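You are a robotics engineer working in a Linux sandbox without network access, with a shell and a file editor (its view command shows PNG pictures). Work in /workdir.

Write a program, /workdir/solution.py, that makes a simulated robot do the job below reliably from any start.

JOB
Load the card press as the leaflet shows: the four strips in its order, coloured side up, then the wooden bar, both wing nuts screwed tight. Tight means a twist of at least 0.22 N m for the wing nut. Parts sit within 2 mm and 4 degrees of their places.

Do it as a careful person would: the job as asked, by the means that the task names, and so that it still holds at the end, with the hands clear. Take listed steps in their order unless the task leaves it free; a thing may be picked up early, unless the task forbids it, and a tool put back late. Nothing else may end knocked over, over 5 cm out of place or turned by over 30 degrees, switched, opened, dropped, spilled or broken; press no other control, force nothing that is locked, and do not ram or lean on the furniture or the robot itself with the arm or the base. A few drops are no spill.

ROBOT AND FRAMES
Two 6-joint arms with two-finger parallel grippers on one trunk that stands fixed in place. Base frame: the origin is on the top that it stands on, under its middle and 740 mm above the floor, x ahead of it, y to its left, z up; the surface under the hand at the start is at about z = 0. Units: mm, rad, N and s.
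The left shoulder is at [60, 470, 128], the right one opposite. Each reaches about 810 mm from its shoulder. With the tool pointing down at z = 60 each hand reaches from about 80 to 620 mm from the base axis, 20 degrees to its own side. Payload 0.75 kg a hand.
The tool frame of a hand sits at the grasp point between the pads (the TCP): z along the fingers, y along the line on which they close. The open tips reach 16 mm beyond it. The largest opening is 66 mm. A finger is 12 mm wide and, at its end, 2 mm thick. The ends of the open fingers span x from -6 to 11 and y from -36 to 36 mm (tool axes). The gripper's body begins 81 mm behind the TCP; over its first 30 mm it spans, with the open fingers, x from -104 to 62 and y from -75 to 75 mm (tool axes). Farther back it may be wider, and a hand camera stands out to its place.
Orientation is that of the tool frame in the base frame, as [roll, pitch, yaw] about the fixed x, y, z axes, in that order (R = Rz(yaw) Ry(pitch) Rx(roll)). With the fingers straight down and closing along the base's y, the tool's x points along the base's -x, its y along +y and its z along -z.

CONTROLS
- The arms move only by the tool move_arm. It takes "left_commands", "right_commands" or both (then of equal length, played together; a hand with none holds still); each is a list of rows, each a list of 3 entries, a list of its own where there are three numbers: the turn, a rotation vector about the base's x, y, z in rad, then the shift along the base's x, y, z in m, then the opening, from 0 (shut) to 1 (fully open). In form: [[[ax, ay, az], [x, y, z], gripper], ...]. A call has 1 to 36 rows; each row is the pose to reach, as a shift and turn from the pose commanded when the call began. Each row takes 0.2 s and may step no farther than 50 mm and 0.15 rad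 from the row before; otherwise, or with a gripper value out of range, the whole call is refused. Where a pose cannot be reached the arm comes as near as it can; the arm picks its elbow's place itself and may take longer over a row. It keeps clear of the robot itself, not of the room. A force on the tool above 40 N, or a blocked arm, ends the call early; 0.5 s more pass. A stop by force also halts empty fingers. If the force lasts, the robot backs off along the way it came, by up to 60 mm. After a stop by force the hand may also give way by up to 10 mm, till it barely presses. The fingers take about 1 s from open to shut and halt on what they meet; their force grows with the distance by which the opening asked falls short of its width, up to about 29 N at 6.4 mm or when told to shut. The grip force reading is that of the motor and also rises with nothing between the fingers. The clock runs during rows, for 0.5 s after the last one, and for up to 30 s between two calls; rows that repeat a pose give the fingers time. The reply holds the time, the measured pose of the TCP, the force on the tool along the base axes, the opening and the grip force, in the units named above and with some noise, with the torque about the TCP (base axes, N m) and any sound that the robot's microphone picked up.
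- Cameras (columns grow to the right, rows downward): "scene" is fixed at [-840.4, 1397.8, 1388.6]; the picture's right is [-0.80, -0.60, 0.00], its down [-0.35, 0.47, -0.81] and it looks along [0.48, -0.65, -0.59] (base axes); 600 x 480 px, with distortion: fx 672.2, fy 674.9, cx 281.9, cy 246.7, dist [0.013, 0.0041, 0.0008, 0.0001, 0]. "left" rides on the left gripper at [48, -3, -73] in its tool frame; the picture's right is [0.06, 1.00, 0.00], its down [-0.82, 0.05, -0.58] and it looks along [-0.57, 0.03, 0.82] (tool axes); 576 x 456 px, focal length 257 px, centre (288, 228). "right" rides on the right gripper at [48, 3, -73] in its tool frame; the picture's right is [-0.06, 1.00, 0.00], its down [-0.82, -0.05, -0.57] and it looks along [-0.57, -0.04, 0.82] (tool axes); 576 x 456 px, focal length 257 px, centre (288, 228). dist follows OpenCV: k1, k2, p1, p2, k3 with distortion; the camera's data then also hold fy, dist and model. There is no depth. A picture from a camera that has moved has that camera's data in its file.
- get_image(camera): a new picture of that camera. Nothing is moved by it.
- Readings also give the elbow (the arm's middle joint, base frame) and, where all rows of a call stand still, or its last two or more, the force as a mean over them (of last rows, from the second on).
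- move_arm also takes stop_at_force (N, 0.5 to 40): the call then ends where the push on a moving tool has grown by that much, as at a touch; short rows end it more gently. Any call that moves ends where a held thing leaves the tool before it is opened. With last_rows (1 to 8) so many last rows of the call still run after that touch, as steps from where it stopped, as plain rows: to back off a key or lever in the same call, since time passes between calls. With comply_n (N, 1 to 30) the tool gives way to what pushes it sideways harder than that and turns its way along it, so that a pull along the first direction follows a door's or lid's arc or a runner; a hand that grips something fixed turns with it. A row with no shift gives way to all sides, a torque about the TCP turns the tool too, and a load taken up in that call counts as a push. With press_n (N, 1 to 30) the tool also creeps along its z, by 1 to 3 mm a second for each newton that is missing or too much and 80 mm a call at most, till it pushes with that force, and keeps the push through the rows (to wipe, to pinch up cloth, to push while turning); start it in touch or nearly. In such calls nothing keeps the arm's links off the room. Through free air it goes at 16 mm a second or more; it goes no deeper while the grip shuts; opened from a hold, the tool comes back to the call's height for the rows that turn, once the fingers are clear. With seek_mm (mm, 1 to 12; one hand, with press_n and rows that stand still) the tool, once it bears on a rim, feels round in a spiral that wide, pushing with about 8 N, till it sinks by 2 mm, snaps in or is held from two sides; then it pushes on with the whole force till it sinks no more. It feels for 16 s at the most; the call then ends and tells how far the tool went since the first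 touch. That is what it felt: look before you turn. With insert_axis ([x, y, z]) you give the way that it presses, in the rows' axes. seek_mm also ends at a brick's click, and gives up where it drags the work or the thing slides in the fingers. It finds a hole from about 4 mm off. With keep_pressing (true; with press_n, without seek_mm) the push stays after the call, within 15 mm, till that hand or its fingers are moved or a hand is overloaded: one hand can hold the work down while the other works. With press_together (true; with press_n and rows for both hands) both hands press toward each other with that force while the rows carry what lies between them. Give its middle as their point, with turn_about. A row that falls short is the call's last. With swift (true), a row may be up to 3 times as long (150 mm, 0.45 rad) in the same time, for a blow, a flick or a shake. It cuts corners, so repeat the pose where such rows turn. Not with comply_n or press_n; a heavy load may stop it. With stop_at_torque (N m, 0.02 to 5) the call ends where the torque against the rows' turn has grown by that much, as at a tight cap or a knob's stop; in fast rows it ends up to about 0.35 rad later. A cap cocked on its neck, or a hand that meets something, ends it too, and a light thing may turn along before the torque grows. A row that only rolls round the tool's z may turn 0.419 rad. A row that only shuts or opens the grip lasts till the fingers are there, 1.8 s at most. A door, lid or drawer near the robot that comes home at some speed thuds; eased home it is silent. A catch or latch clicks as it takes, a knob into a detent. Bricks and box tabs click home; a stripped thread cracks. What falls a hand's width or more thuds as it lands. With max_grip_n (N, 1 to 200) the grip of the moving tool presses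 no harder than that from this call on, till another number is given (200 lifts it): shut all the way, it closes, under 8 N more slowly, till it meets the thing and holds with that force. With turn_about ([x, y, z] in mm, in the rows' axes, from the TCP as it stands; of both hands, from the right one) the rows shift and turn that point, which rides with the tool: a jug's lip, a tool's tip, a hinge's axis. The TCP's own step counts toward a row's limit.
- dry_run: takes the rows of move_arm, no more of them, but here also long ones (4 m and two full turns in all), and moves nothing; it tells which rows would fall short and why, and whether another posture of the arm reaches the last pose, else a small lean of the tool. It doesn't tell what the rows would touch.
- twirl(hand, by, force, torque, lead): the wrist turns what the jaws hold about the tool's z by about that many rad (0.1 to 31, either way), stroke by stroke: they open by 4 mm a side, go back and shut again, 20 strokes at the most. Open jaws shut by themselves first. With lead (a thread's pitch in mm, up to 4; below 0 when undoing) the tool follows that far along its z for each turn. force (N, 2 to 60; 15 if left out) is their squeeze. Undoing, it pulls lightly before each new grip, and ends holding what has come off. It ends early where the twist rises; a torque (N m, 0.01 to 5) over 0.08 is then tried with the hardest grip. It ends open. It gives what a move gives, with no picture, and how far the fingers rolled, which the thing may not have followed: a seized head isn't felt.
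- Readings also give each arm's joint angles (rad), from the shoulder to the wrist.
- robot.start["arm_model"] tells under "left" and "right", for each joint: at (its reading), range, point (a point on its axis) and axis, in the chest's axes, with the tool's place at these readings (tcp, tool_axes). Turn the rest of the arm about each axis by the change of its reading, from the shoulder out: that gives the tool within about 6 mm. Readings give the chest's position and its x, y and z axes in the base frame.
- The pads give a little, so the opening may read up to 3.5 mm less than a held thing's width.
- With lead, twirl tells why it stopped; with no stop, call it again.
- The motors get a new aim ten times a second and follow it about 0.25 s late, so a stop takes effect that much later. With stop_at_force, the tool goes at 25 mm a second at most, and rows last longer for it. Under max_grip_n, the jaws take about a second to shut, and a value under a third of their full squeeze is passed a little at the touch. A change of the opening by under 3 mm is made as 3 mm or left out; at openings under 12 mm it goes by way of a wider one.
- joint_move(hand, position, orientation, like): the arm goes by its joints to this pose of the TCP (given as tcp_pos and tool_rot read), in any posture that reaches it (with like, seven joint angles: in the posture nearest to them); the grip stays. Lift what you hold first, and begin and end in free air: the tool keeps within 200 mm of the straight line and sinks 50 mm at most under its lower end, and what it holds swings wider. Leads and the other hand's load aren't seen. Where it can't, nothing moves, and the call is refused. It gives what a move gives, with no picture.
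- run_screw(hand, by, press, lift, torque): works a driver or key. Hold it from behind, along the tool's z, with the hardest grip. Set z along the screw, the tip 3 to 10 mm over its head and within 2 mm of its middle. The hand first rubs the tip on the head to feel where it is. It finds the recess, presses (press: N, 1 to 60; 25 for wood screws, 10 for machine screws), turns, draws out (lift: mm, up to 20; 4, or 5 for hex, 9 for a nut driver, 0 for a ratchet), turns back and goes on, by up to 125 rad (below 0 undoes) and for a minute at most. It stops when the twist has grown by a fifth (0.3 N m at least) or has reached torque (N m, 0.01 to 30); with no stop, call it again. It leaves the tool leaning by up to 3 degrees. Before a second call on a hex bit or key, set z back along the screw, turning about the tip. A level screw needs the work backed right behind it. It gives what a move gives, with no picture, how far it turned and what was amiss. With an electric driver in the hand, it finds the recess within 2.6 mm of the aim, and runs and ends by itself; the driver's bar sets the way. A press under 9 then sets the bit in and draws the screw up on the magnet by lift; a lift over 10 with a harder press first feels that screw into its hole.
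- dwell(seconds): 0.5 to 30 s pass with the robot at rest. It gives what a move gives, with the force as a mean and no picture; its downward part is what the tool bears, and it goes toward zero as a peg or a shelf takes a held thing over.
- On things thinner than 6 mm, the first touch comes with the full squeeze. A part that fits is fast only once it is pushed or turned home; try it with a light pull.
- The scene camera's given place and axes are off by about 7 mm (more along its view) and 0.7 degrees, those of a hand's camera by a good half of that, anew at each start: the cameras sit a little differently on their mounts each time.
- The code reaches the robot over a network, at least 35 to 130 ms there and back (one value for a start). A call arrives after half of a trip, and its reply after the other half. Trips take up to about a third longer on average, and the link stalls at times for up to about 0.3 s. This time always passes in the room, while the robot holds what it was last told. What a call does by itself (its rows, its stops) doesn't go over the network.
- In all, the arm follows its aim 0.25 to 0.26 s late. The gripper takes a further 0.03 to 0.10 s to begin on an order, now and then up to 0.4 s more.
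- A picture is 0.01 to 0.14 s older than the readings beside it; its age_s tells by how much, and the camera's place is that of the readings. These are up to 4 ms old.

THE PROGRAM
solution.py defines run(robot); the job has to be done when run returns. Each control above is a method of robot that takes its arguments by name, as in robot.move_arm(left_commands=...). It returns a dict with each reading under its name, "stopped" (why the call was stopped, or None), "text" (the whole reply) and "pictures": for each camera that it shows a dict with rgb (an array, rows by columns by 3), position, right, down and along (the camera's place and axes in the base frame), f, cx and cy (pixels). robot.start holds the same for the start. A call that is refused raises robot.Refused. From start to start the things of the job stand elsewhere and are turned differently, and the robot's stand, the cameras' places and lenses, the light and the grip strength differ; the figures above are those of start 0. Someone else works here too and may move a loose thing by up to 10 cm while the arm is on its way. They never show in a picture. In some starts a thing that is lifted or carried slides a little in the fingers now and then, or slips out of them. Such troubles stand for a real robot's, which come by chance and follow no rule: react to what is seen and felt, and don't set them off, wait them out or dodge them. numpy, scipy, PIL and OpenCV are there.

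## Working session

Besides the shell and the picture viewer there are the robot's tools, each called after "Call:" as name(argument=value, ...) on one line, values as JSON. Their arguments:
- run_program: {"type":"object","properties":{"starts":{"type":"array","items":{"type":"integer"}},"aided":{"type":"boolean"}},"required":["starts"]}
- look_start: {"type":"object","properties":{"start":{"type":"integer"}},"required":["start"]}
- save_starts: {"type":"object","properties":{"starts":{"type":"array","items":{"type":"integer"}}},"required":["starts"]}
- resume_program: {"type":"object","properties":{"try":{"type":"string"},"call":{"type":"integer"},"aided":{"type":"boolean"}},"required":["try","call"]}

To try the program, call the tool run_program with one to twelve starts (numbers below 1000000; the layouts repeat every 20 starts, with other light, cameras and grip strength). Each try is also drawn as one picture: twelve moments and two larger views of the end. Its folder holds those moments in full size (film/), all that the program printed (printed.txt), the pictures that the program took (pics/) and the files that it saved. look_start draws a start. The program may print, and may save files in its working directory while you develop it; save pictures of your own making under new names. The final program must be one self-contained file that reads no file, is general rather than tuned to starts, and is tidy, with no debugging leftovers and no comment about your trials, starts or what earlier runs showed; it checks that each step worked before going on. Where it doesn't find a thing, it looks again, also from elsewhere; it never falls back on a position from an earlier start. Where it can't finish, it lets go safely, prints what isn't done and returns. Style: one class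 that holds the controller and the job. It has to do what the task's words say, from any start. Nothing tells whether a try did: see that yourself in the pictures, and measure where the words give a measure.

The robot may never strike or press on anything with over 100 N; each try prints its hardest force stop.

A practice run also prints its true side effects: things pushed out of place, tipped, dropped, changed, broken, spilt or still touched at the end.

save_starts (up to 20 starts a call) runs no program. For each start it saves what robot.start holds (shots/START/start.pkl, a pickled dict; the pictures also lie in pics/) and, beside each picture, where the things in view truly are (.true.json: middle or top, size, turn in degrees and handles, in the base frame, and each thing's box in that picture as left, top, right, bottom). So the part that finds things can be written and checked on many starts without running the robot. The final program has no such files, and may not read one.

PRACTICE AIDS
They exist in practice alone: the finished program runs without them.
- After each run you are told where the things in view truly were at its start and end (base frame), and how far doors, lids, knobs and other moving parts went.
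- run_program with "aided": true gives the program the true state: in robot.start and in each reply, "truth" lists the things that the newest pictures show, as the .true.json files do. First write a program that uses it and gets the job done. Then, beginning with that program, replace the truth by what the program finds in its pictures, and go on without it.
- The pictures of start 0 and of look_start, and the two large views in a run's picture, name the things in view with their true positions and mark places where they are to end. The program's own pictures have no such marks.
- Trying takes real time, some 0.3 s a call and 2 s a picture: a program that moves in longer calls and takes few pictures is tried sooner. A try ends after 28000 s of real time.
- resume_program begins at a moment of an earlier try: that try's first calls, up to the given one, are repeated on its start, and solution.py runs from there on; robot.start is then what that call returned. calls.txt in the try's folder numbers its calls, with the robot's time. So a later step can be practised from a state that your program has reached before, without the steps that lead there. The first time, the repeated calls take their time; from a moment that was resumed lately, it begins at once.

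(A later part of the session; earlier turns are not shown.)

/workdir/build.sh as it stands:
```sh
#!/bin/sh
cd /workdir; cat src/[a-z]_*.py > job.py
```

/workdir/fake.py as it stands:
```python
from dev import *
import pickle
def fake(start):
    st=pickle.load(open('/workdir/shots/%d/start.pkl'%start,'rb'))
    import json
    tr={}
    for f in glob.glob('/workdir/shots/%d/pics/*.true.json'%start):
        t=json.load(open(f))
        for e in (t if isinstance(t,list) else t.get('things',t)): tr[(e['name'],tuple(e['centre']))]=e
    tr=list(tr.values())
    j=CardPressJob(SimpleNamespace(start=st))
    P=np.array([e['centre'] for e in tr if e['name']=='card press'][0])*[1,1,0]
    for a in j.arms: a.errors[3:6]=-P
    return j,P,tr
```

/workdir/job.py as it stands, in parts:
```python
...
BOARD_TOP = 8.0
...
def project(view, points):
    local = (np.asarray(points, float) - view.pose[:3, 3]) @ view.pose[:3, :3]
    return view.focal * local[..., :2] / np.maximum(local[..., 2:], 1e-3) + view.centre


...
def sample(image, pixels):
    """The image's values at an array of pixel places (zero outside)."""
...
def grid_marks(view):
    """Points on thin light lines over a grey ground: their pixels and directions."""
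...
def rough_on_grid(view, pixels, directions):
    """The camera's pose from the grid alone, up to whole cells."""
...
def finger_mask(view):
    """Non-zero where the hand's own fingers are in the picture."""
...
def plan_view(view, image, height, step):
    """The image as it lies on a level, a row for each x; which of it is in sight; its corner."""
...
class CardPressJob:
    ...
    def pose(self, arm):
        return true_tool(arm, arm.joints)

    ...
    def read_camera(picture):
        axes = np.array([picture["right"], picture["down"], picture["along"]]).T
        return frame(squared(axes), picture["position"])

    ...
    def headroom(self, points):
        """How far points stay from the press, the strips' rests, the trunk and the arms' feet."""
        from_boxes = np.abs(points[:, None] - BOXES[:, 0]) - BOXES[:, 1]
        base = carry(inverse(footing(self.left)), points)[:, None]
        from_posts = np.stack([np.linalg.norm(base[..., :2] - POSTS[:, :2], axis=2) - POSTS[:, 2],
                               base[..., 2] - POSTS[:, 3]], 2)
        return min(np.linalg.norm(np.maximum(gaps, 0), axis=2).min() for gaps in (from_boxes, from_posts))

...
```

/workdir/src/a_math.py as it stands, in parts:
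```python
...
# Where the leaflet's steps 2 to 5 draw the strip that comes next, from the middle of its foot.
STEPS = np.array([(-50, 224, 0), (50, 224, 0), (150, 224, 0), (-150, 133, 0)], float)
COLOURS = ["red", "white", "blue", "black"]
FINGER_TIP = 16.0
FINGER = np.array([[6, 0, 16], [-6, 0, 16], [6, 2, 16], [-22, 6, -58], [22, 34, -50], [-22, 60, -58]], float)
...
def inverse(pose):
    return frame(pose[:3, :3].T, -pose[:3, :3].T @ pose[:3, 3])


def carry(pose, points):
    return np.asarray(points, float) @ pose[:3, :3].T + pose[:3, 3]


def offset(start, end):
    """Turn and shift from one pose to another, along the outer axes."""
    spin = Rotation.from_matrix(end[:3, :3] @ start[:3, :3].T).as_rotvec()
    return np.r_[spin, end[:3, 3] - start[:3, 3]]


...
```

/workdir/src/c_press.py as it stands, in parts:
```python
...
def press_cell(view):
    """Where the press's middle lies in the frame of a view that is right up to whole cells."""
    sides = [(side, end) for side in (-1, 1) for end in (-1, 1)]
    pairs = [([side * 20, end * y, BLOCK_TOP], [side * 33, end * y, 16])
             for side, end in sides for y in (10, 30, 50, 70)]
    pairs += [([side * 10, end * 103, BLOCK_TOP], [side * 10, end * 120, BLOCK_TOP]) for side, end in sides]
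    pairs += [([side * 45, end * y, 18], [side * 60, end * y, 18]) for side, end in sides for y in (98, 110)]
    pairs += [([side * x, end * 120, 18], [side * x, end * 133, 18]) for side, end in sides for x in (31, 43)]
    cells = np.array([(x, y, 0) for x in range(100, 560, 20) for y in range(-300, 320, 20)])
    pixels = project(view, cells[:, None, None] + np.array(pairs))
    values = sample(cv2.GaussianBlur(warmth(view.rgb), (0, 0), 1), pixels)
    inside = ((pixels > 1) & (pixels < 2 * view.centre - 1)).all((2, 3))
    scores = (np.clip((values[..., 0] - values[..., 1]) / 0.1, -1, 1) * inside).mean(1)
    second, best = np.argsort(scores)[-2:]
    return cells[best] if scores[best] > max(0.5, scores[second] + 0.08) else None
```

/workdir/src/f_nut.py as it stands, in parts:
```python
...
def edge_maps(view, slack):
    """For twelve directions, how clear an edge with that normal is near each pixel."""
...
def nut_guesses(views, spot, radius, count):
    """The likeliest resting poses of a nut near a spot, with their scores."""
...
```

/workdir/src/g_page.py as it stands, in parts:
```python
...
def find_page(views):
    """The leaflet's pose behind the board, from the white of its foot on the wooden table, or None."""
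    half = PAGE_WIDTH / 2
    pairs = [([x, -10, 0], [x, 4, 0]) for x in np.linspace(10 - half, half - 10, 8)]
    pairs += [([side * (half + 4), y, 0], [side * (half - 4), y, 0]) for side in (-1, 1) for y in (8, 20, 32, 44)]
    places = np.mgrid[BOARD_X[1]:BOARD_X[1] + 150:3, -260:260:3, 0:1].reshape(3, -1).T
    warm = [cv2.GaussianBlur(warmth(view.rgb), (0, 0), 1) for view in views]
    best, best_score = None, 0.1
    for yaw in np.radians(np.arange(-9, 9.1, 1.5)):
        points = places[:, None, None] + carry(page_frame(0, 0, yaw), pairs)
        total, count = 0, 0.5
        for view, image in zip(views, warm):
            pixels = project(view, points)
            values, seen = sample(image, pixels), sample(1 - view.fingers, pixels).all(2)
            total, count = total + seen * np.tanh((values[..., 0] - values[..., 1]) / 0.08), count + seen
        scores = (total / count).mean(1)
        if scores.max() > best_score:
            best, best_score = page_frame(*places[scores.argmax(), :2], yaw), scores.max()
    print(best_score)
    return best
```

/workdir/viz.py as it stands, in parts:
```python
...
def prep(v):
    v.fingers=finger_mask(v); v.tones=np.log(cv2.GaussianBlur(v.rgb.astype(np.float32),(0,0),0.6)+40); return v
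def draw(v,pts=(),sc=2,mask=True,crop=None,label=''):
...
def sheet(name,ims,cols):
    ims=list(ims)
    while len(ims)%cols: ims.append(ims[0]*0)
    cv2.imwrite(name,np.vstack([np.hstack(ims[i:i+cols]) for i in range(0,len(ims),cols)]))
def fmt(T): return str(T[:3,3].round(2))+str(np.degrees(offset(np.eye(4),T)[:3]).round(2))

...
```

View /workdir/v/l.png

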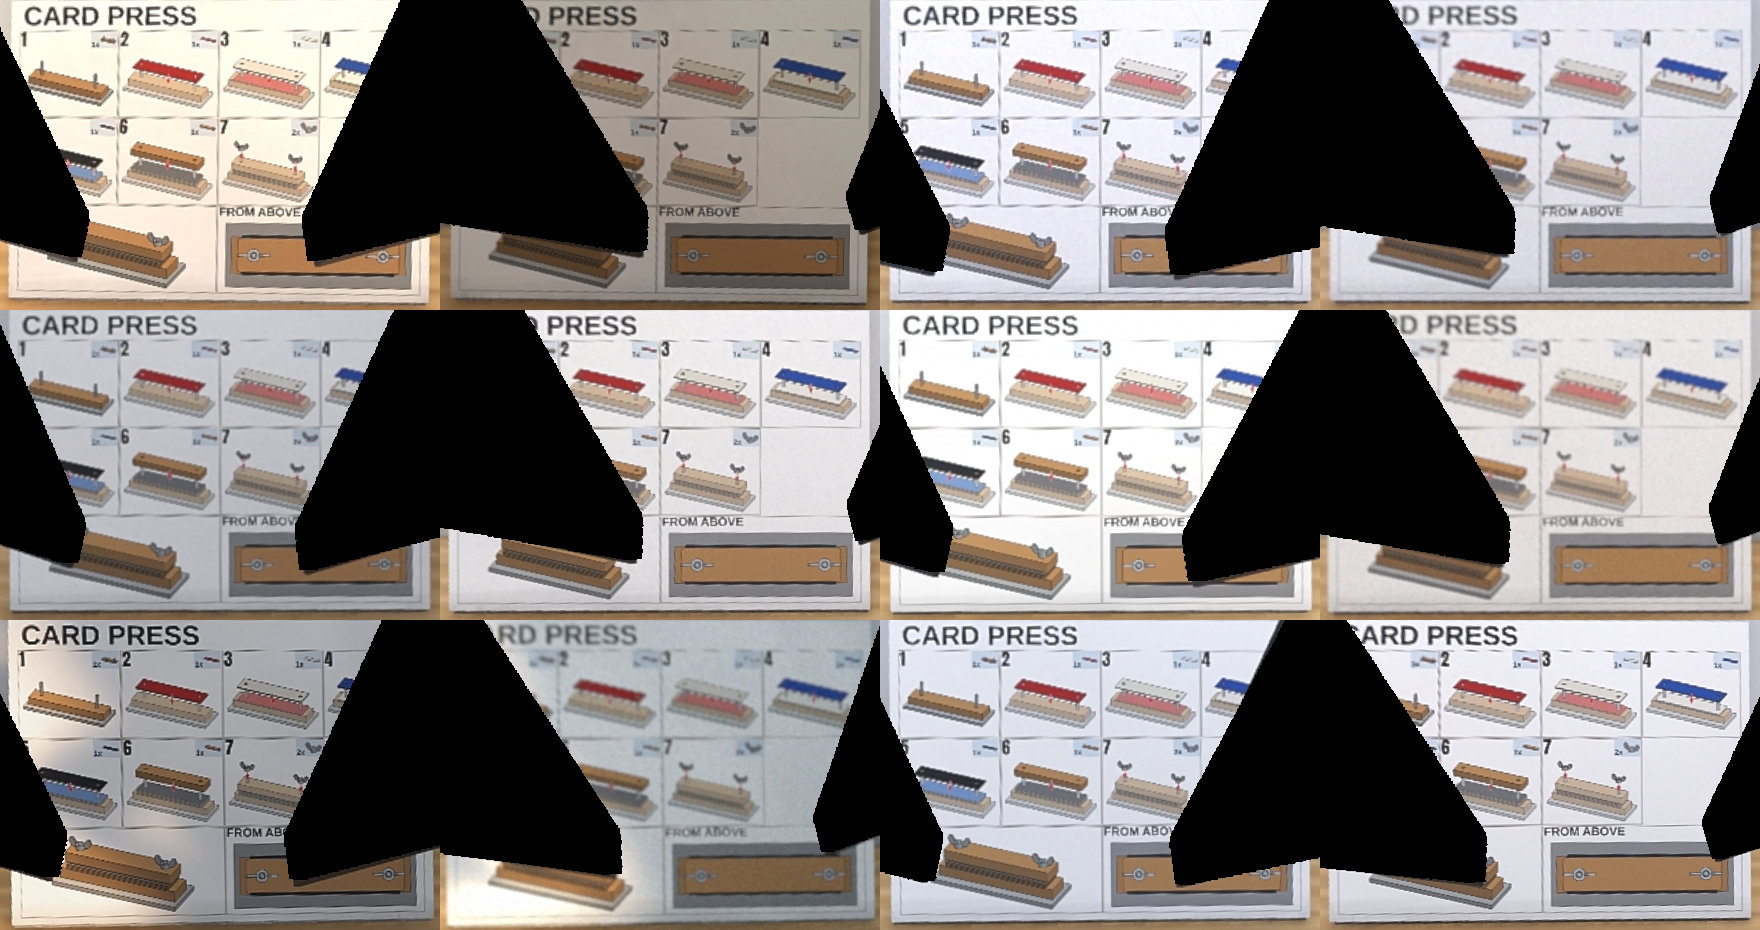

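```bash
cd /workdir; python3 - <<'E'
s=open('/workdir/src/a_math.py').read()
s=s.replace("""STEPS = np.array([(-50, 224, 0), (50, 224, 0), (150, 224, 0), (-150, 133, 0)], float)
COLOURS = ["red", "white", "blue", "black"]
""","""STEPS = np.array([(-50, 228, 0), (51, 228, 0), (152, 228, 0), (-151, 141, 0)], float)
# The printed colours as shares of the paper's.
INKS = {"black": (0.22, 0.22, 0.24), "blue": (0.22, 0.32, 0.72), "red": (0.75, 0.25, 0.25),
        "white": (0.9, 0.9, 0.86)}
""")
open('/workdir/src/a_math.py','w').write(s)
s=open('/workdir/src/g_page.py').read()
s=s.replace("None, 0.1","None, 0.55").replace("    print(best_score)\n","")
s+='''

def read_order(views):
    """The strips' colours in the leaflet's order, or None while a step is hidden or unclear."""
    page = find_page(views)
    if page is None:
        return None
    stroke = np.linspace(-24, 24, 17)[:, None] * [1, -0.2, 0]
    order = []
    for step in STEPS:
        inks = []
        for view in views:
            pixels = project(view, carry(page, [step + stroke, step + stroke + [-6, 16, 0]]))
            ink, paper = sample(view.rgb, pixels)[:, sample(1 - view.fingers, pixels).all(0)]
            inks.extend(ink / (paper + 1.0))
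        if len(inks) < 10:
            return None
        misses = {name: np.linalg.norm(np.median(inks, axis=0) - ink) for name, ink in INKS.items()}
        print(len(inks), np.median(inks, axis=0), end=' ')
        order.append(min(misses, key=misses.get) if min(misses.values()) < 0.3 else None)
    return order if set(order) == set(INKS) else None
'''
open('/workdir/src/g_page.py','w').write(s)
E
./build.sh; cat > k4.py <<'E'
from viz import *
import glob,time
for r in sorted(glob.glob('runs/02[12]_start*')):
    V=[prep(v) for v in pickle.load(open(r+'/views.pkl','rb')) if getattr(v,'kind','')=='leaflet']
    tr={t['name']:t for v in V for t in v.truth}
    print(r[9:],len(V),(np.array(tr['leaflet']['centre'])-tr['card press']['centre'])[1],read_order(V))
E
python3 k4.py
```

```text
68 [0.74 0.21 0.2 ] 68 [0.92 0.9  0.85] 47 [0.21 0.33 0.64] 19 [0.22 0.2  0.21] start0 4 24.0 ['red', 'white', 'blue', 'black']
68 [0.7  0.23 0.24] 68 [0.93 0.92 0.88] 68 [0.22 0.35 0.65] start1 4 44.0 None
68 [0.68 0.24 0.24] 68 [0.93 0.9  0.86] 35 [0.28 0.35 0.62] 34 [0.2  0.21 0.22] start2 4 -19.0 ['red', 'white', 'blue', 'black']
68 [0.68 0.23 0.23] 68 [0.91 0.9  0.85] 40 [0.23 0.34 0.62] 29 [0.2 0.2 0.2] start3 4 0.0 ['red', 'white', 'blue', 'black']
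34 [0.7  0.21 0.21] 68 [0.92 0.9  0.86] 68 [0.22 0.33 0.64] start4 4 112.0 None
68 [0.69 0.24 0.25] 68 [0.92 0.9  0.87] 42 [0.24 0.34 0.63] 31 [0.21 0.21 0.23] start5 4 10.0 ['red', 'white', 'blue', 'black']
68 [0.68 0.22 0.22] 68 [0.92 0.9  0.86] 57 [0.22 0.32 0.6 ] 29 [0.2  0.2  0.21] start6 4 21.0 ['red', 'white', 'blue', 'black']
68 [0.68 0.23 0.23] 68 [0.91 0.9  0.86] 28 [0.23 0.32 0.62] 34 [0.23 0.23 0.24] start7 4 -24.0 ['red', 'white', 'blue', 'black']
68 [0.69 0.22 0.23] 68 [0.92 0.91 0.86] 44 [0.23 0.34 0.65] 18 [0.2  0.2  0.22] start8 4 19.0 ['red', 'white', 'blue', 'black']
68 [0.71 0.24 0.24] 68 [0.94 0.92 0.88] 35 [0.24 0.35 0.64] 25 [0.21 0.21 0.21] start9 4 0.0 ['red', 'white', 'blue', 'black']
68 [0.69 0.22 0.22] 68 [0.91 0.89 0.85] 38 [0.22 0.33 0.65] 27 [0.2  0.19 0.19] start10 4 3.0 ['red', 'white', 'blue', 'black']
34 [0.7  0.23 0.23] 34 [0.93 0.91 0.86] 13 [0.24 0.33 0.61] 31 [0.22 0.22 0.23] start11 2 10.0 ['red', 'white', 'blue', 'black']
68 [0.7  0.24 0.25] 68 [0.93 0.91 0.87] 55 [0.25 0.35 0.64] 30 [0.21 0.21 0.23] start13 4 6.0 ['red', 'white', 'blue', 'black']
68 [0.71 0.24 0.24] 68 [0.93 0.92 0.87] 32 [0.24 0.35 0.65] 34 [0.21 0.21 0.22] start14 4 -23.0 ['red', 'white', 'blue', 'black']
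68 [0.69 0.22 0.22] 68 [0.92 0.9  0.86] 40 [0.23 0.35 0.63] 34 [0.2 0.2 0.2] start15 4 0.0 ['red', 'white', 'blue', 'black']
68 [0.67 0.21 0.21] 68 [0.92 0.9  0.85] 36 [0.24 0.33 0.61] 33 [0.17 0.17 0.19] start16 4 -1.0 ['red', 'white', 'blue', 'black']
34 [0.68 0.21 0.21] 34 [0.92 0.91 0.87] start17 2 1.0 None
68 [0.69 0.23 0.22] 68 [0.92 0.91 0.87] 34 [0.22 0.33 0.64] 34 [0.2  0.2  0.21] start18 4 -4.0 ['red', 'white', 'blue', 'black']
68 [0.7  0.23 0.23] 68 [0.92 0.9  0.87] 49 [0.22 0.34 0.65] 34 [0.2  0.2  0.22] start19 4 -11.0 ['red', 'white', 'blue', 'black']
```

```bash
cd /workdir; cat > k6.py <<'E'
from viz import *
ims=[]
r=sys.argv[1]
V=[prep(v) for v in pickle.load(open('runs/%s/views.pkl'%r,'rb')) if getattr(v,'kind','')=='nuts']
for v in V:
    ims.append(draw(v,[],0.85,False,None,r+' '+v.arm)); 
sheet('v/l.png',ims,4)
E
python3 k6.py 021_start8
```

```text
(no output)
```

View /workdir/v/l.png

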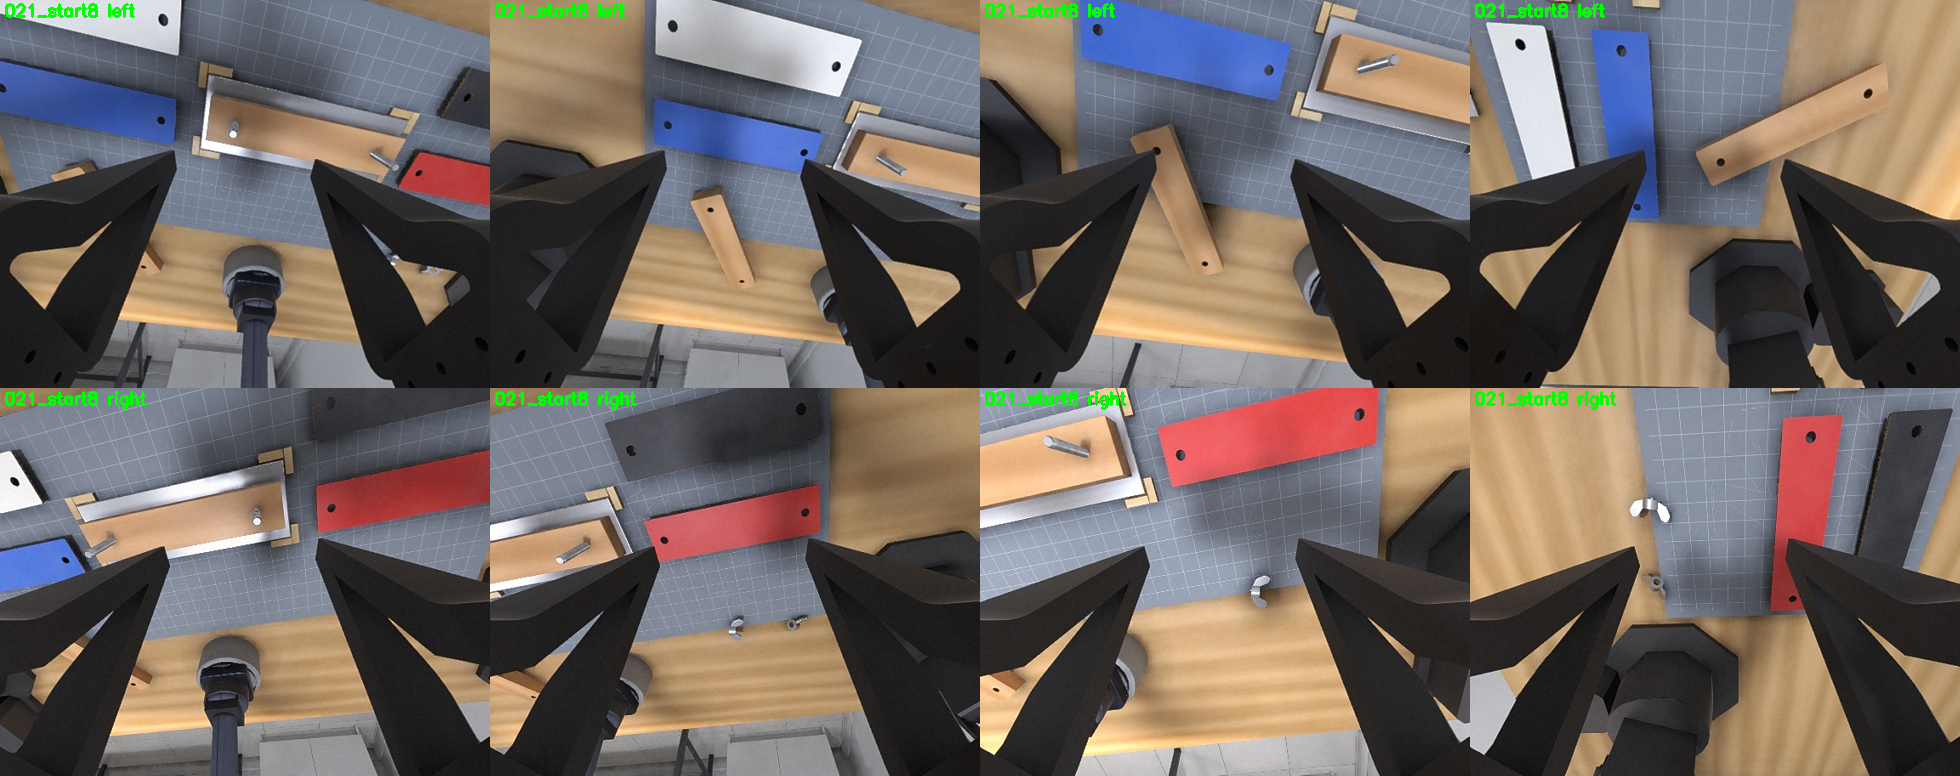

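```bash
cd /workdir; cat >> src/f_nut.py <<'E'

def nut_spots(view, count):
    """Places on the table round which the picture has edges of all directions."""
    maps = edge_maps(view, 0).transpose(1, 2, 0)
    plan, seen, corner = plan_view(view, np.ascontiguousarray(maps.reshape(*maps.shape[:2], 4, 3).mean(3)),
                                   BOARD_TOP + 5, 2)
    busy = np.sort(cv2.GaussianBlur(plan * seen[..., None], (0, 0), 5), axis=2)[..., :2].mean(2)
    busy -= cv2.GaussianBlur(busy, (0, 0), 14)
    peaks = np.argwhere((busy == ndimage.maximum_filter(busy, 15)) & (busy > 0.005) & seen)
    peaks = sorted(peaks, key=lambda peak: -busy[tuple(peak)])[:count]
    return [(busy[tuple(peak)],corner + np.r_[2 * peak, 0]) for peak in peaks]
E
./build.sh; cat > k7.py <<'E'
from viz import *
from fake import fake
import glob,time
for r in sorted(glob.glob('runs/02[12]_start*')):
    s=int(r.split('start')[1]); j,P,tr=fake(s)
    V=[prep(v) for v in pickle.load(open(r+'/views.pkl','rb')) if getattr(v,'kind','')=='nuts']
    out=[]
    t0=time.time()
    for k,v in enumerate(V):
        N=[np.array(t['centre'])-P for t in v.truth if t['name']=='wing nut']
        for b,p in nut_spots(v,30):
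            if j.headroom(p[None])<8: continue
            d=[np.linalg.norm((n-p)[:2]) for n in N]
            if b<0.02 and min(d+[99])>20: continue
            g=nut_guesses([v],p,9,1)[0]
            out.append((g[0],b,k,min(d+[99]),p[:2],np.argmin(d) if d else -1))
    out.sort(key=lambda o:-o[0])
    print(s,len(out),'%.0fs'%(time.time()-t0),' '.join(('%s%.2f/%.2f'%('ab'[o[5]].upper() if o[3]<20 else '-',o[0],o[1]))+('(%d)'%o[3] if o[3]<20 else '') for o in out[:9]))
E
python3 k7.py
```

```text
0 52 16s B0.57/0.09(3) -0.48/0.03 -0.47/0.02 B0.46/0.07(6) A0.46/0.09(1) -0.45/0.03 -0.44/0.04 -0.44/0.07 -0.42/0.05
1 39 11s A0.64/0.10(1) A0.61/0.13(2) -0.51/0.08 -0.51/0.07 -0.43/0.06 -0.41/0.04 -0.40/0.03 A0.40/0.06(7) -0.40/0.04
2 58 16s B0.68/0.08(3) B0.67/0.08(10) B0.65/0.09(5) A0.63/0.09(5) A0.63/0.09(5) -0.49/0.06 -0.46/0.09 -0.45/0.08 -0.44/0.02
3 52 14s A0.71/0.10(5) A0.68/0.08(4) -0.52/0.04 A0.51/0.11(3) B0.44/0.09(5) -0.40/0.07 -0.40/0.03 -0.39/0.04 -0.39/0.02
4 32 9s B0.50/0.10(6) -0.48/0.07 A0.48/0.08(1) -0.43/0.05 -0.41/0.06 -0.41/0.05 -0.39/0.03 -0.39/0.03 -0.37/0.05
5 42 12s A0.58/0.11(1) B0.55/0.09(12) A0.52/0.11(3) -0.48/0.05 B0.46/0.09(7) -0.45/0.06 -0.45/0.04 -0.42/0.02 -0.41/0.03
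6 55 15s B0.79/0.09(3) A0.71/0.07(4) B0.70/0.07(3) A0.62/0.08(6) A0.60/0.10(6) -0.47/0.05 -0.47/0.04 -0.45/0.07 -0.44/0.04
7 42 11s A0.67/0.09(3) A0.61/0.07(2) B0.57/0.11(10) A0.54/0.12(3) -0.51/0.08 B0.49/0.12(8) -0.44/0.06 -0.43/0.02 -0.42/0.02
8 46 11s A0.68/0.10(4) A0.65/0.08(4) B0.53/0.11(6) -0.51/0.03 A0.51/0.08(2) -0.50/0.04 -0.45/0.04 -0.44/0.06 -0.44/0.03
9 53 14s B0.72/0.10(6) A0.65/0.10(6) A0.64/0.11(6) A0.62/0.08(2) -0.50/0.04 -0.48/0.02 -0.45/0.04 -0.40/0.05 -0.40/0.05
10 47 12s A0.70/0.08(6) A0.64/0.09(5) A0.59/0.11(4) A0.56/0.09(4) B0.56/0.10(2) -0.55/0.05 B0.50/0.06(5) -0.48/0.05 -0.47/0.06
11 15 4s -0.41/0.06 -0.40/0.05 -0.30/0.03 -0.30/0.05 -0.29/0.05 -0.29/0.03 -0.29/0.04 -0.29/0.05 -0.28/0.03
13 53 13s A0.66/0.09(3) A0.65/0.07(4) B0.64/0.10(2) B0.54/0.07(7) A0.51/0.10(3) A0.51/0.08(6) -0.49/0.08 -0.43/0.06 -0.41/0.07
14 48 12s B0.69/0.08(4) B0.68/0.09(9) A0.62/0.07(5) A0.62/0.09(3) A0.53/0.11(7) -0.49/0.08 -0.44/0.04 -0.42/0.03 -0.42/0.06
15 51 12s A0.72/0.11(3) B0.68/0.09(4) A0.64/0.09(1) B0.54/0.10(1) A0.50/0.08(6) -0.47/0.03 -0.47/0.10 -0.46/0.04 -0.42/0.04
16 41 10s A0.65/0.09(2) A0.62/0.07(5) B0.61/0.09(4) A0.60/0.10(6) B0.53/0.10(2) -0.50/0.04 -0.44/0.05 -0.44/0.05 -0.43/0.07
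17 34 8s -0.40/0.06 -0.40/0.03 -0.37/0.04 -0.36/0.04 -0.36/0.05 -0.36/0.06 -0.35/0.04 -0.33/0.04 -0.32/0.04
18 41 11s B0.65/0.10(5) B0.62/0.10(5) B0.59/0.09(1) A0.59/0.09(1) A0.58/0.11(5) B0.50/0.08(4) -0.44/0.04 -0.43/0.02 A0.41/0.10(5)
19 56 14s B0.73/0.09(4) A0.58/0.09(4) A0.56/0.09(6) -0.48/0.05 -0.47/0.06 -0.44/0.07 -0.44/0.09 -0.42/0.03 -0.42/0.07
```

```bash
cd /workdir; ls runs/022_start11/pics runs/022_start17/pics | grep right | grep png; cat runs/012_start12/solution.py; python3 - <<'E'
from fake import *
j,P,tr=fake(11); print(P, j.right.limits, j.left.axes, j.right.axes)
import glob
ims=[cv2.imread(f) for r in (11,17) for f in sorted(glob.glob('runs/022_start%d/pics/*right.png'%r))[-2:]]
cv2.imwrite('v/l.png',np.hstack([cv2.resize(i,None,fx=.8,fy=.8) for i in ims]))
E
```

```text
000_right.png
042_right.png
044_right.png
000_right.png
042_right.png
044_right.png
import sys; sys.path.insert(0,'/workdir')
from dev import *
from viz import nutfmt
def run(robot):
    j=Dev(robot,'/workdir/runs/010_start12/state_191.pkl')
    try:
        L,a=j.left,j.right
        tr=lambda:j.say([(t['centre'],t['yaw'],t['tilt'],t['foot_top_z']) for t in j.robot.truth if t['name']=='wing nut'])
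        sc,N=j.inspect_nut(a,np.array([-141,-136,16.])); j.say(sc,nutfmt(N)); tr()
        plans=[]
        for side,G in zip((1,-1),j.boss_grips(N)):
            for h in np.radians(np.arange(-180,180,15)):
                S=j.standing_pose(np.array([-110,-220,0]),h,side)
                plans.append((j.awkwardness(a,[G,S]),side,h,G,S))
        plans.sort(key=lambda p:p[0])
        for p in plans[:6]: j.say(p[0],p[1],np.degrees(p[2]),j.posture(a,p[3]),j.posture(a,p[4]))
        _,side,h,G,S=plans[0]
        back=lambda T,d:T@frame(place=-d*Z)
        j.go(a,back(G,45)); j.set_grip(a,22); j.settle(a,back(G,14),1.0,3); j.look(a)
        j.settle(a,G,0.8,4); j.look(a); tr(); j.mark()
        j.set_grip(a,0,15); j.show(a,G,'grip'); j.look(a); tr()
        j.rise(a,90); j.look(a); tr()
        j.go(a,shifted(S,50*Z)); j.look(a); tr(); j.mark()
        j.go(L,downward([-140,-20,130],-np.pi/2,-0.3)); j.look(L); tr()
        j.settle(a,shifted(S,8*Z),1,2); j.settle(a,S,1,2); j.show(a,S,'down'); j.look(a); j.look(L); tr(); j.mark()
        j.set_grip(a,17,200); j.show(a,S,'open'); j.look(a); j.look(L); tr()
        ahead=np.array([np.cos(h),np.sin(h),0])
        j.glide(a,shifted(S,-22*ahead+3*Z),2); j.look(a); j.look(L); tr()
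        j.rise(a,90); j.look(a); tr(); j.park(L); j.mark()
    finally: j.dump()
[389.  45.   0.] [[-3.05  3.05]
 [-1.82  1.22]
 [ 0.03  3.11]
 [-3.05  3.05]
 [-1.83  2.2 ]
 [-3.05  3.05]] [[ 0.    0.   -1.  ]
 [ 0.78  0.62  0.  ]
 [ 0.78  0.62  0.  ]
 [-0.62  0.78 -0.06]
 [ 0.78  0.62 -0.  ]
 [ 0.01 -0.02  1.  ]] [[ 0.    0.    1.  ]
 [-0.8   0.6   0.  ]
 [-0.8   0.6   0.  ]
 [ 0.59  0.79  0.15]
 [-0.8   0.6   0.  ]
 [-0.01 -0.02 -1.  ]]
```

View /workdir/v/l.png

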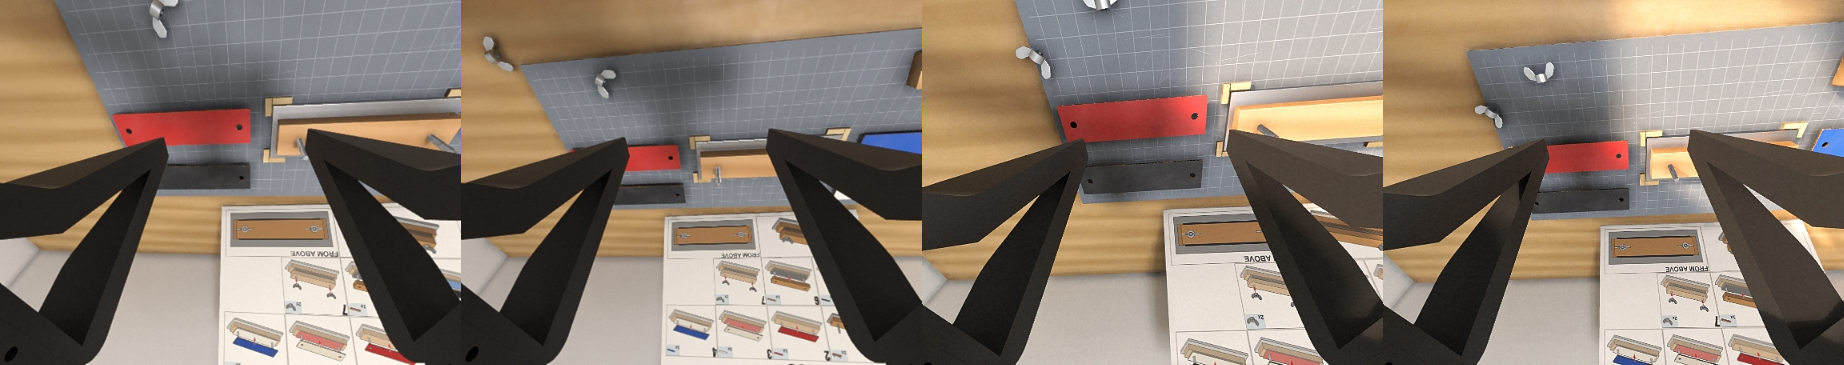

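```bash
cd /workdir; python3 - <<'E'
s=open('/workdir/src/c_press.py').read()
s=s.replace("""    inside = ((pixels > 1) & (pixels < 2 * view.centre - 1)).all((2, 3))
    scores = (np.clip((values[..., 0] - values[..., 1]) / 0.1, -1, 1) * inside).mean(1)
""","""    seen = sample(1 - view.fingers, pixels).all(2)
    scores = ((np.clip((values[..., 0] - values[..., 1]) / 0.1, -1, 1) * seen).sum(1)
              / np.maximum(seen.sum(1), 0.7 * len(pairs)))
    print(np.sort(scores)[-3:])
""")
open('/workdir/src/c_press.py','w').write(s)
E
./build.sh; cat > k8.py <<'E'
from fake import *
import json
for r in sorted(glob.glob('runs/02[12]_start*')):
    s=int(r.split('start')[1]); j,P,tr=fake(s)
    for a in j.arms:
      for f in sorted(glob.glob(r+'/pics/*%s.png'%a.name))[1:(3 if s in (11,17) else 2)]:
        d=json.load(open(f[:-3]+'json'))
        v=SimpleNamespace(rgb=cv2.imread(f)[...,::-1].copy(),focal=d['f'],centre=np.array([d['cx'],d['cy']])-.5,pose=j.read_camera(d),opening=66)
        v.tool=v.pose@inverse(a.mount); v.fingers=finger_mask(v)
        v.pose=rough_on_grid(v,*grid_marks(v)); print(s,a.name,P,end=' '); c=press_cell(v)
        if c is None or np.abs(c-P).max()>15: print('     ',c)
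E
python3 k8.py
```

```text
0 left [339.  -5.   0.] [0.46 0.54 0.97]
0 right [339.  -5.   0.] [0.59 0.61 0.96]
1 left [389.  45.   0.] [0.46 0.5  0.85]
1 right [389.  45.   0.] [0.55 0.57 0.75]
2 left [339.  95.   0.] [0.47 0.65 0.98]
2 right [339.  95.   0.] [0.52 0.65 0.87]
3 left [339.  -5.   0.] [0.44 0.48 0.94]
3 right [339.  -5.   0.] [0.58 0.58 0.99]
4 left [389.  45.   0.] [0.55 0.58 0.84]
4 right [389.  45.   0.] [0.49 0.51 0.71]
5 left [339.  -5.   0.] [0.45 0.51 0.93]
5 right [339.  -5.   0.] [0.46 0.54 0.95]
6 left [239.  -5.   0.] [0.59 0.65 1.  ]
6 right [239.  -5.   0.] [0.37 0.37 0.71]
      [260 -20   0]
7 left [339.  -5.   0.] [0.39 0.5  0.96]
7 right [339.  -5.   0.] [0.53 0.54 0.98]
8 left [239.  -5.   0.] [0.38 0.41 0.75]
8 right [239.  -5.   0.] [0.37 0.38 0.75]
9 left [339.  -5.   0.] [0.51 0.58 0.94]
9 right [339.  -5.   0.] [0.59 0.59 0.89]
10 left [239.  -5.   0.] [0.42 0.53 0.87]
10 right [239.  -5.   0.] [0.36 0.37 0.79]
11 left [389.  45.   0.] [0.5  0.51 0.8 ]
11 left [389.  45.   0.] [0.41 0.43 0.63]
11 right [389.  45.   0.] [0.41 0.49 0.79]
11 right [389.  45.   0.] [0.39 0.43 0.61]
13 left [339.  95.   0.] [0.46 0.6  1.  ]
13 right [339.  95.   0.] [0.54 0.56 0.95]
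14 left [339.  45.   0.] [0.42 0.54 0.9 ]
14 right [339.  45.   0.] [0.57 0.64 0.87]
15 left [239.  -5.   0.] [0.37 0.39 0.67]
15 right [239.  -5.   0.] [0.36 0.36 0.74]
16 left [239.  -5.   0.] [0.37 0.41 0.63]
16 right [239.  -5.   0.] [0.38 0.41 0.71]
      [240  20   0]
17 left [339.  95.   0.] [0.53 0.55 0.99]
17 left [339.  95.   0.] [0.29 0.3  0.51]
17 right [339.  95.   0.] [0.47 0.47 0.48]
      None
17 right [339.  95.   0.] [0.47 0.48 0.5 ]
      None
18 left [339.  -5.   0.] [0.41 0.48 0.96]
18 right [339.  -5.   0.] [0.55 0.6  0.98]
19 left [339. -55.   0.] [0.42 0.51 0.91]
19 right [339. -55.   0.] [0.54 0.57 0.97]
```

```bash
cd /workdir; cat > k9.py <<'E'
from fake import *
from viz import draw,sheet
import json
ims=[]
for r in ['runs/022_start17']:
    s=int(r.split('start')[1]); j,P,tr=fake(s)
    for a in j.arms:
      for f in sorted(glob.glob(r+'/pics/*%s.png'%a.name))[1:3]:
        d=json.load(open(f[:-3]+'json'))
        v=SimpleNamespace(rgb=cv2.imread(f)[...,::-1].copy(),focal=d['f'],centre=np.array([d['cx'],d['cy']])-.5,pose=j.read_camera(d),opening=66)
        v.tool=v.pose@inverse(a.mount); v.fingers=finger_mask(v); p0=v.pose
        px,di=grid_marks(v)
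        v.pose=rough_on_grid(v,px,di); print(len(px),fmt(p0),np.degrees(offset(p0,v.pose)[:3]),offset(p0,v.pose)[3:])
        g=np.array([(x+10,y+10,8) for x in range(100,560,20) for y in range(-300,320,20)])
        im=draw(v,[g[(g-v.pose[:3,3])@v.pose[:3,2]>20]],1.5,False)
        for u in px: im[int(u[1]*1.5),int(u[0]*1.5)]=(0,0,255)
        ims.append(im)
sheet('v/l.png',ims[2:],2)
E
python3 k9.py
```

```text
8921 [242.1 106.2 294.2][104.5 110.6  35.1] [-0.49 -0.59 -2.1 ] [-3.18  3.83  2.5 ]
8625 [258.7 216.5 231.7][125.8  92.1  24.7] [-0.81 -0.29 -1.96] [-1.67  5.    3.  ]
5739 [ 241.5 -112.   291.4][110.1 103.6  32.1] [ 0.34  1.73 -0.5 ] [6.5  2.93 2.  ]
6084 [173.1 -60.4 322. ][110.  103.7  32.3] [-0.29  1.42 -0.2 ] [ 4.57  4.96 -1.  ]
```

View /workdir/v/l.png

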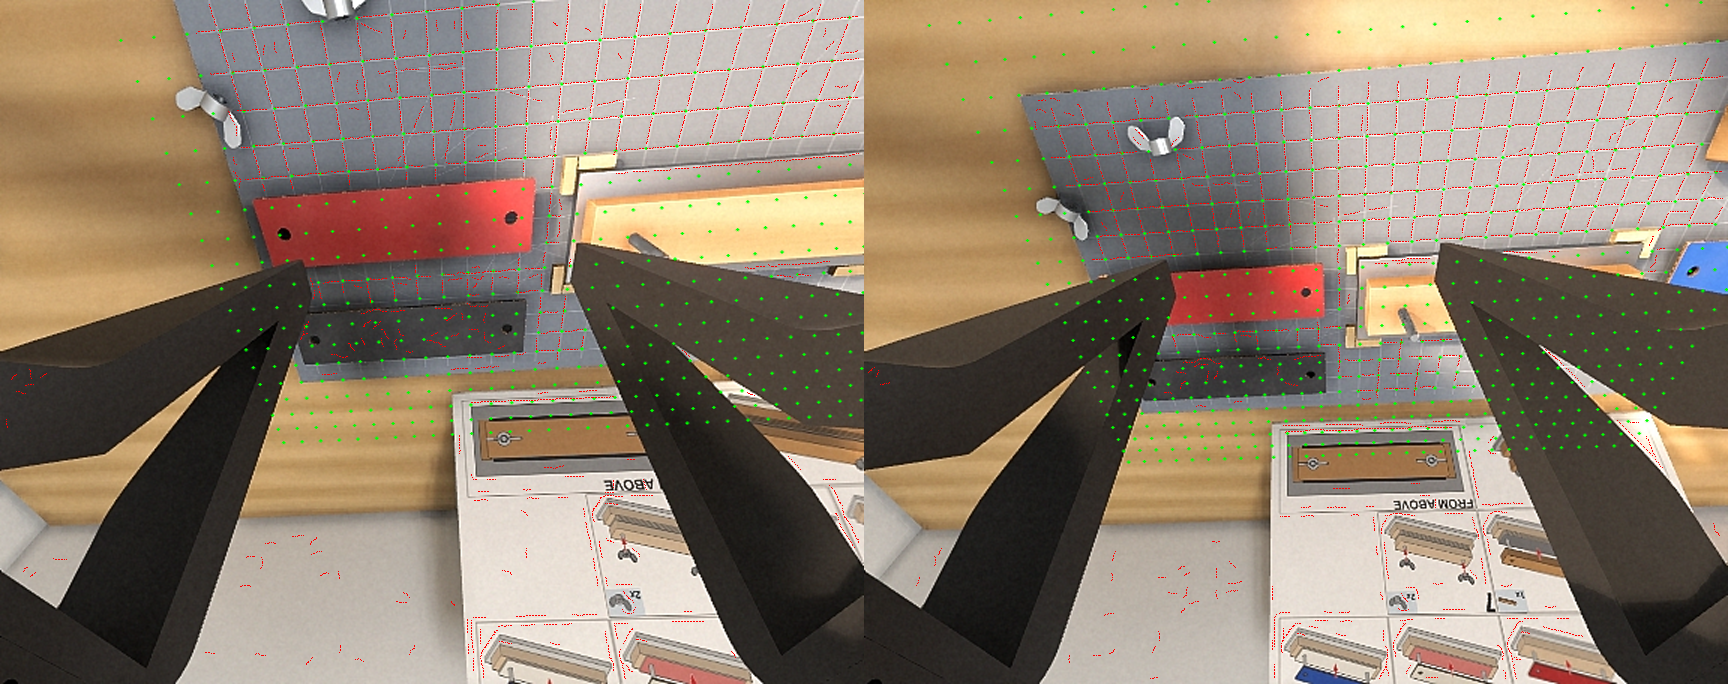

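```bash
cd /workdir; for r in 021_start8 022_start10 022_start16 022_start19; do echo $r; grep -v "no fix" runs/$r/dev.txt | cut -c1-330; done; python3 - <<'E'
import pickle
for r in ['021_start8','022_start10','022_start16','022_start19']:
    L=pickle.load(open('/workdir/runs/%s/log.pkl'%r,'rb'))
    for n,name,kw,rep in L:
        if 'out of reach' in rep['text']:
            a='left' if 'left_commands' in kw else 'right'
            print(r,n,a,rep[a+'_tcp_pos'],rep[a+'_tool_rot'],rep[a+'_joint angles'])
E
```

```text
021_start8
[62] [-0.1  0.2  0. ][ 0.  0. -0.]
[66] TEXT ["right hand out of reach, approached as far as the arm can: row 16 (row 16: the arm would meet the robot's body; short by 0.0 mm and 0.105 rad)"]
[67] right 0.67978215 [-178.3 -302.     9.9] yaw -128 tilt 120 roll 15 span -45 truth [(array([-178., -302.,   10.]), -45.0, 122, [-6.0, 27.0])]
[73] right 0.701034 [-167.1 -214.1   16.7] yaw -104 tilt 86 roll 1 span -14 truth [(array([-167., -214.,   16.]), -13.0, 90, [8.0, 24.0])]
[73] mark 
022_start10
[62] [-0.1  0.1  0. ][ 0.  0. -0.]
[64] TEXT ["right hand out of reach, approached as far as the arm can: row 2 (row 2: the arm would meet the robot's body; short by 23.0 mm and 0.0 rad)"]
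[66] TEXT ["right hand out of reach, approached as far as the arm can: row 10 (row 10: the arm would meet the robot's body; short by 2.0 mm and 0.14 rad)"]
[67] right 0.6631255 [ -83.2 -362.6    8.2] yaw 105 tilt 89 roll -17 span -165 truth [(array([ -83., -363.,    8.]), -166.0, 90, [-6.0, 21.0])]
[74] left 0.74332094 [-157.7  127.    16.4] yaw -93 tilt 88 roll -1 span -3 truth [(array([-158.,  127.,   16.]), -2.0, 90, [8.0, 24.0])]
[74] mark 
022_start16
[66] [-0.3 -0.4  0. ][0. 0. 0.]
[70] TEXT ["right hand out of reach, approached as far as the arm can: row 12 (row 12: the arm would meet the robot's body; short by 0.0 mm and 0.105 rad)"]
[71] right 0.68192494 [-166.2 -310.5   15.9] yaw -91 tilt 95 roll 1 span -1 truth [(array([-166., -311.,   16.]), 0.0, 90, [8.0, 24.0])]
[77] right 0.7170286 [-128.6 -196.4   16.2] yaw -134 tilt 89 roll -1 span -44 truth [(array([-129., -197.,   16.]), -44.0, 90, [8.0, 24.0])]
[77] mark 
022_start19
[62] [-0.1  0.1  0. ][ 0.  0. -0.]
[66] TEXT ["right hand out of reach, approached as far as the arm can: row 11 (row 11: the arm would meet the robot's body; short by 0.0 mm and 0.157 rad)"]
[67] right 0.7566505 [-147.3 -330.6   16.4] yaw 170 tilt 88 roll 1 span -100 truth [(array([-147., -331.,   16.]), -100.0, 90, [8.0, 24.0])]
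[73] right 0.7175901 [-98.5   6.2  16.2] yaw 79 tilt 89 roll 1 span 169 truth [(array([-99.,   6.,  16.]), 169.0, 90, [8.0, 24.0])]
[73] mark 
021_start8 66 right [63.2, -312.8, 61.8] [3.032, 0.1, -0.028] [1.44, -0.424, 0.0, 2.585, 0.096, 1.105, -1.73]
022_start10 64 right [160.0, -370.0, 97.2] [-3.108, -0.398, -2.869] [0.635, -0.347, 0.0, 2.438, 0.108, 1.438, 0.319]
022_start10 66 right [158.4, -370.4, 79.6] [2.758, -0.091, -1.672] [0.559, -0.339, 0.0, 2.499, 0.168, 1.346, -0.962]
022_start16 70 right [67.4, -314.2, 62.4] [2.969, 0.028, -0.606] [1.4, -0.41, 0.0, 2.574, 0.106, 1.126, -1.194]
022_start19 66 right [190.5, -388.9, 62.3] [2.767, 0.026, -1.747] [0.305, -0.278, 0.0, 2.512, 0.202, 1.239, -1.194]
```

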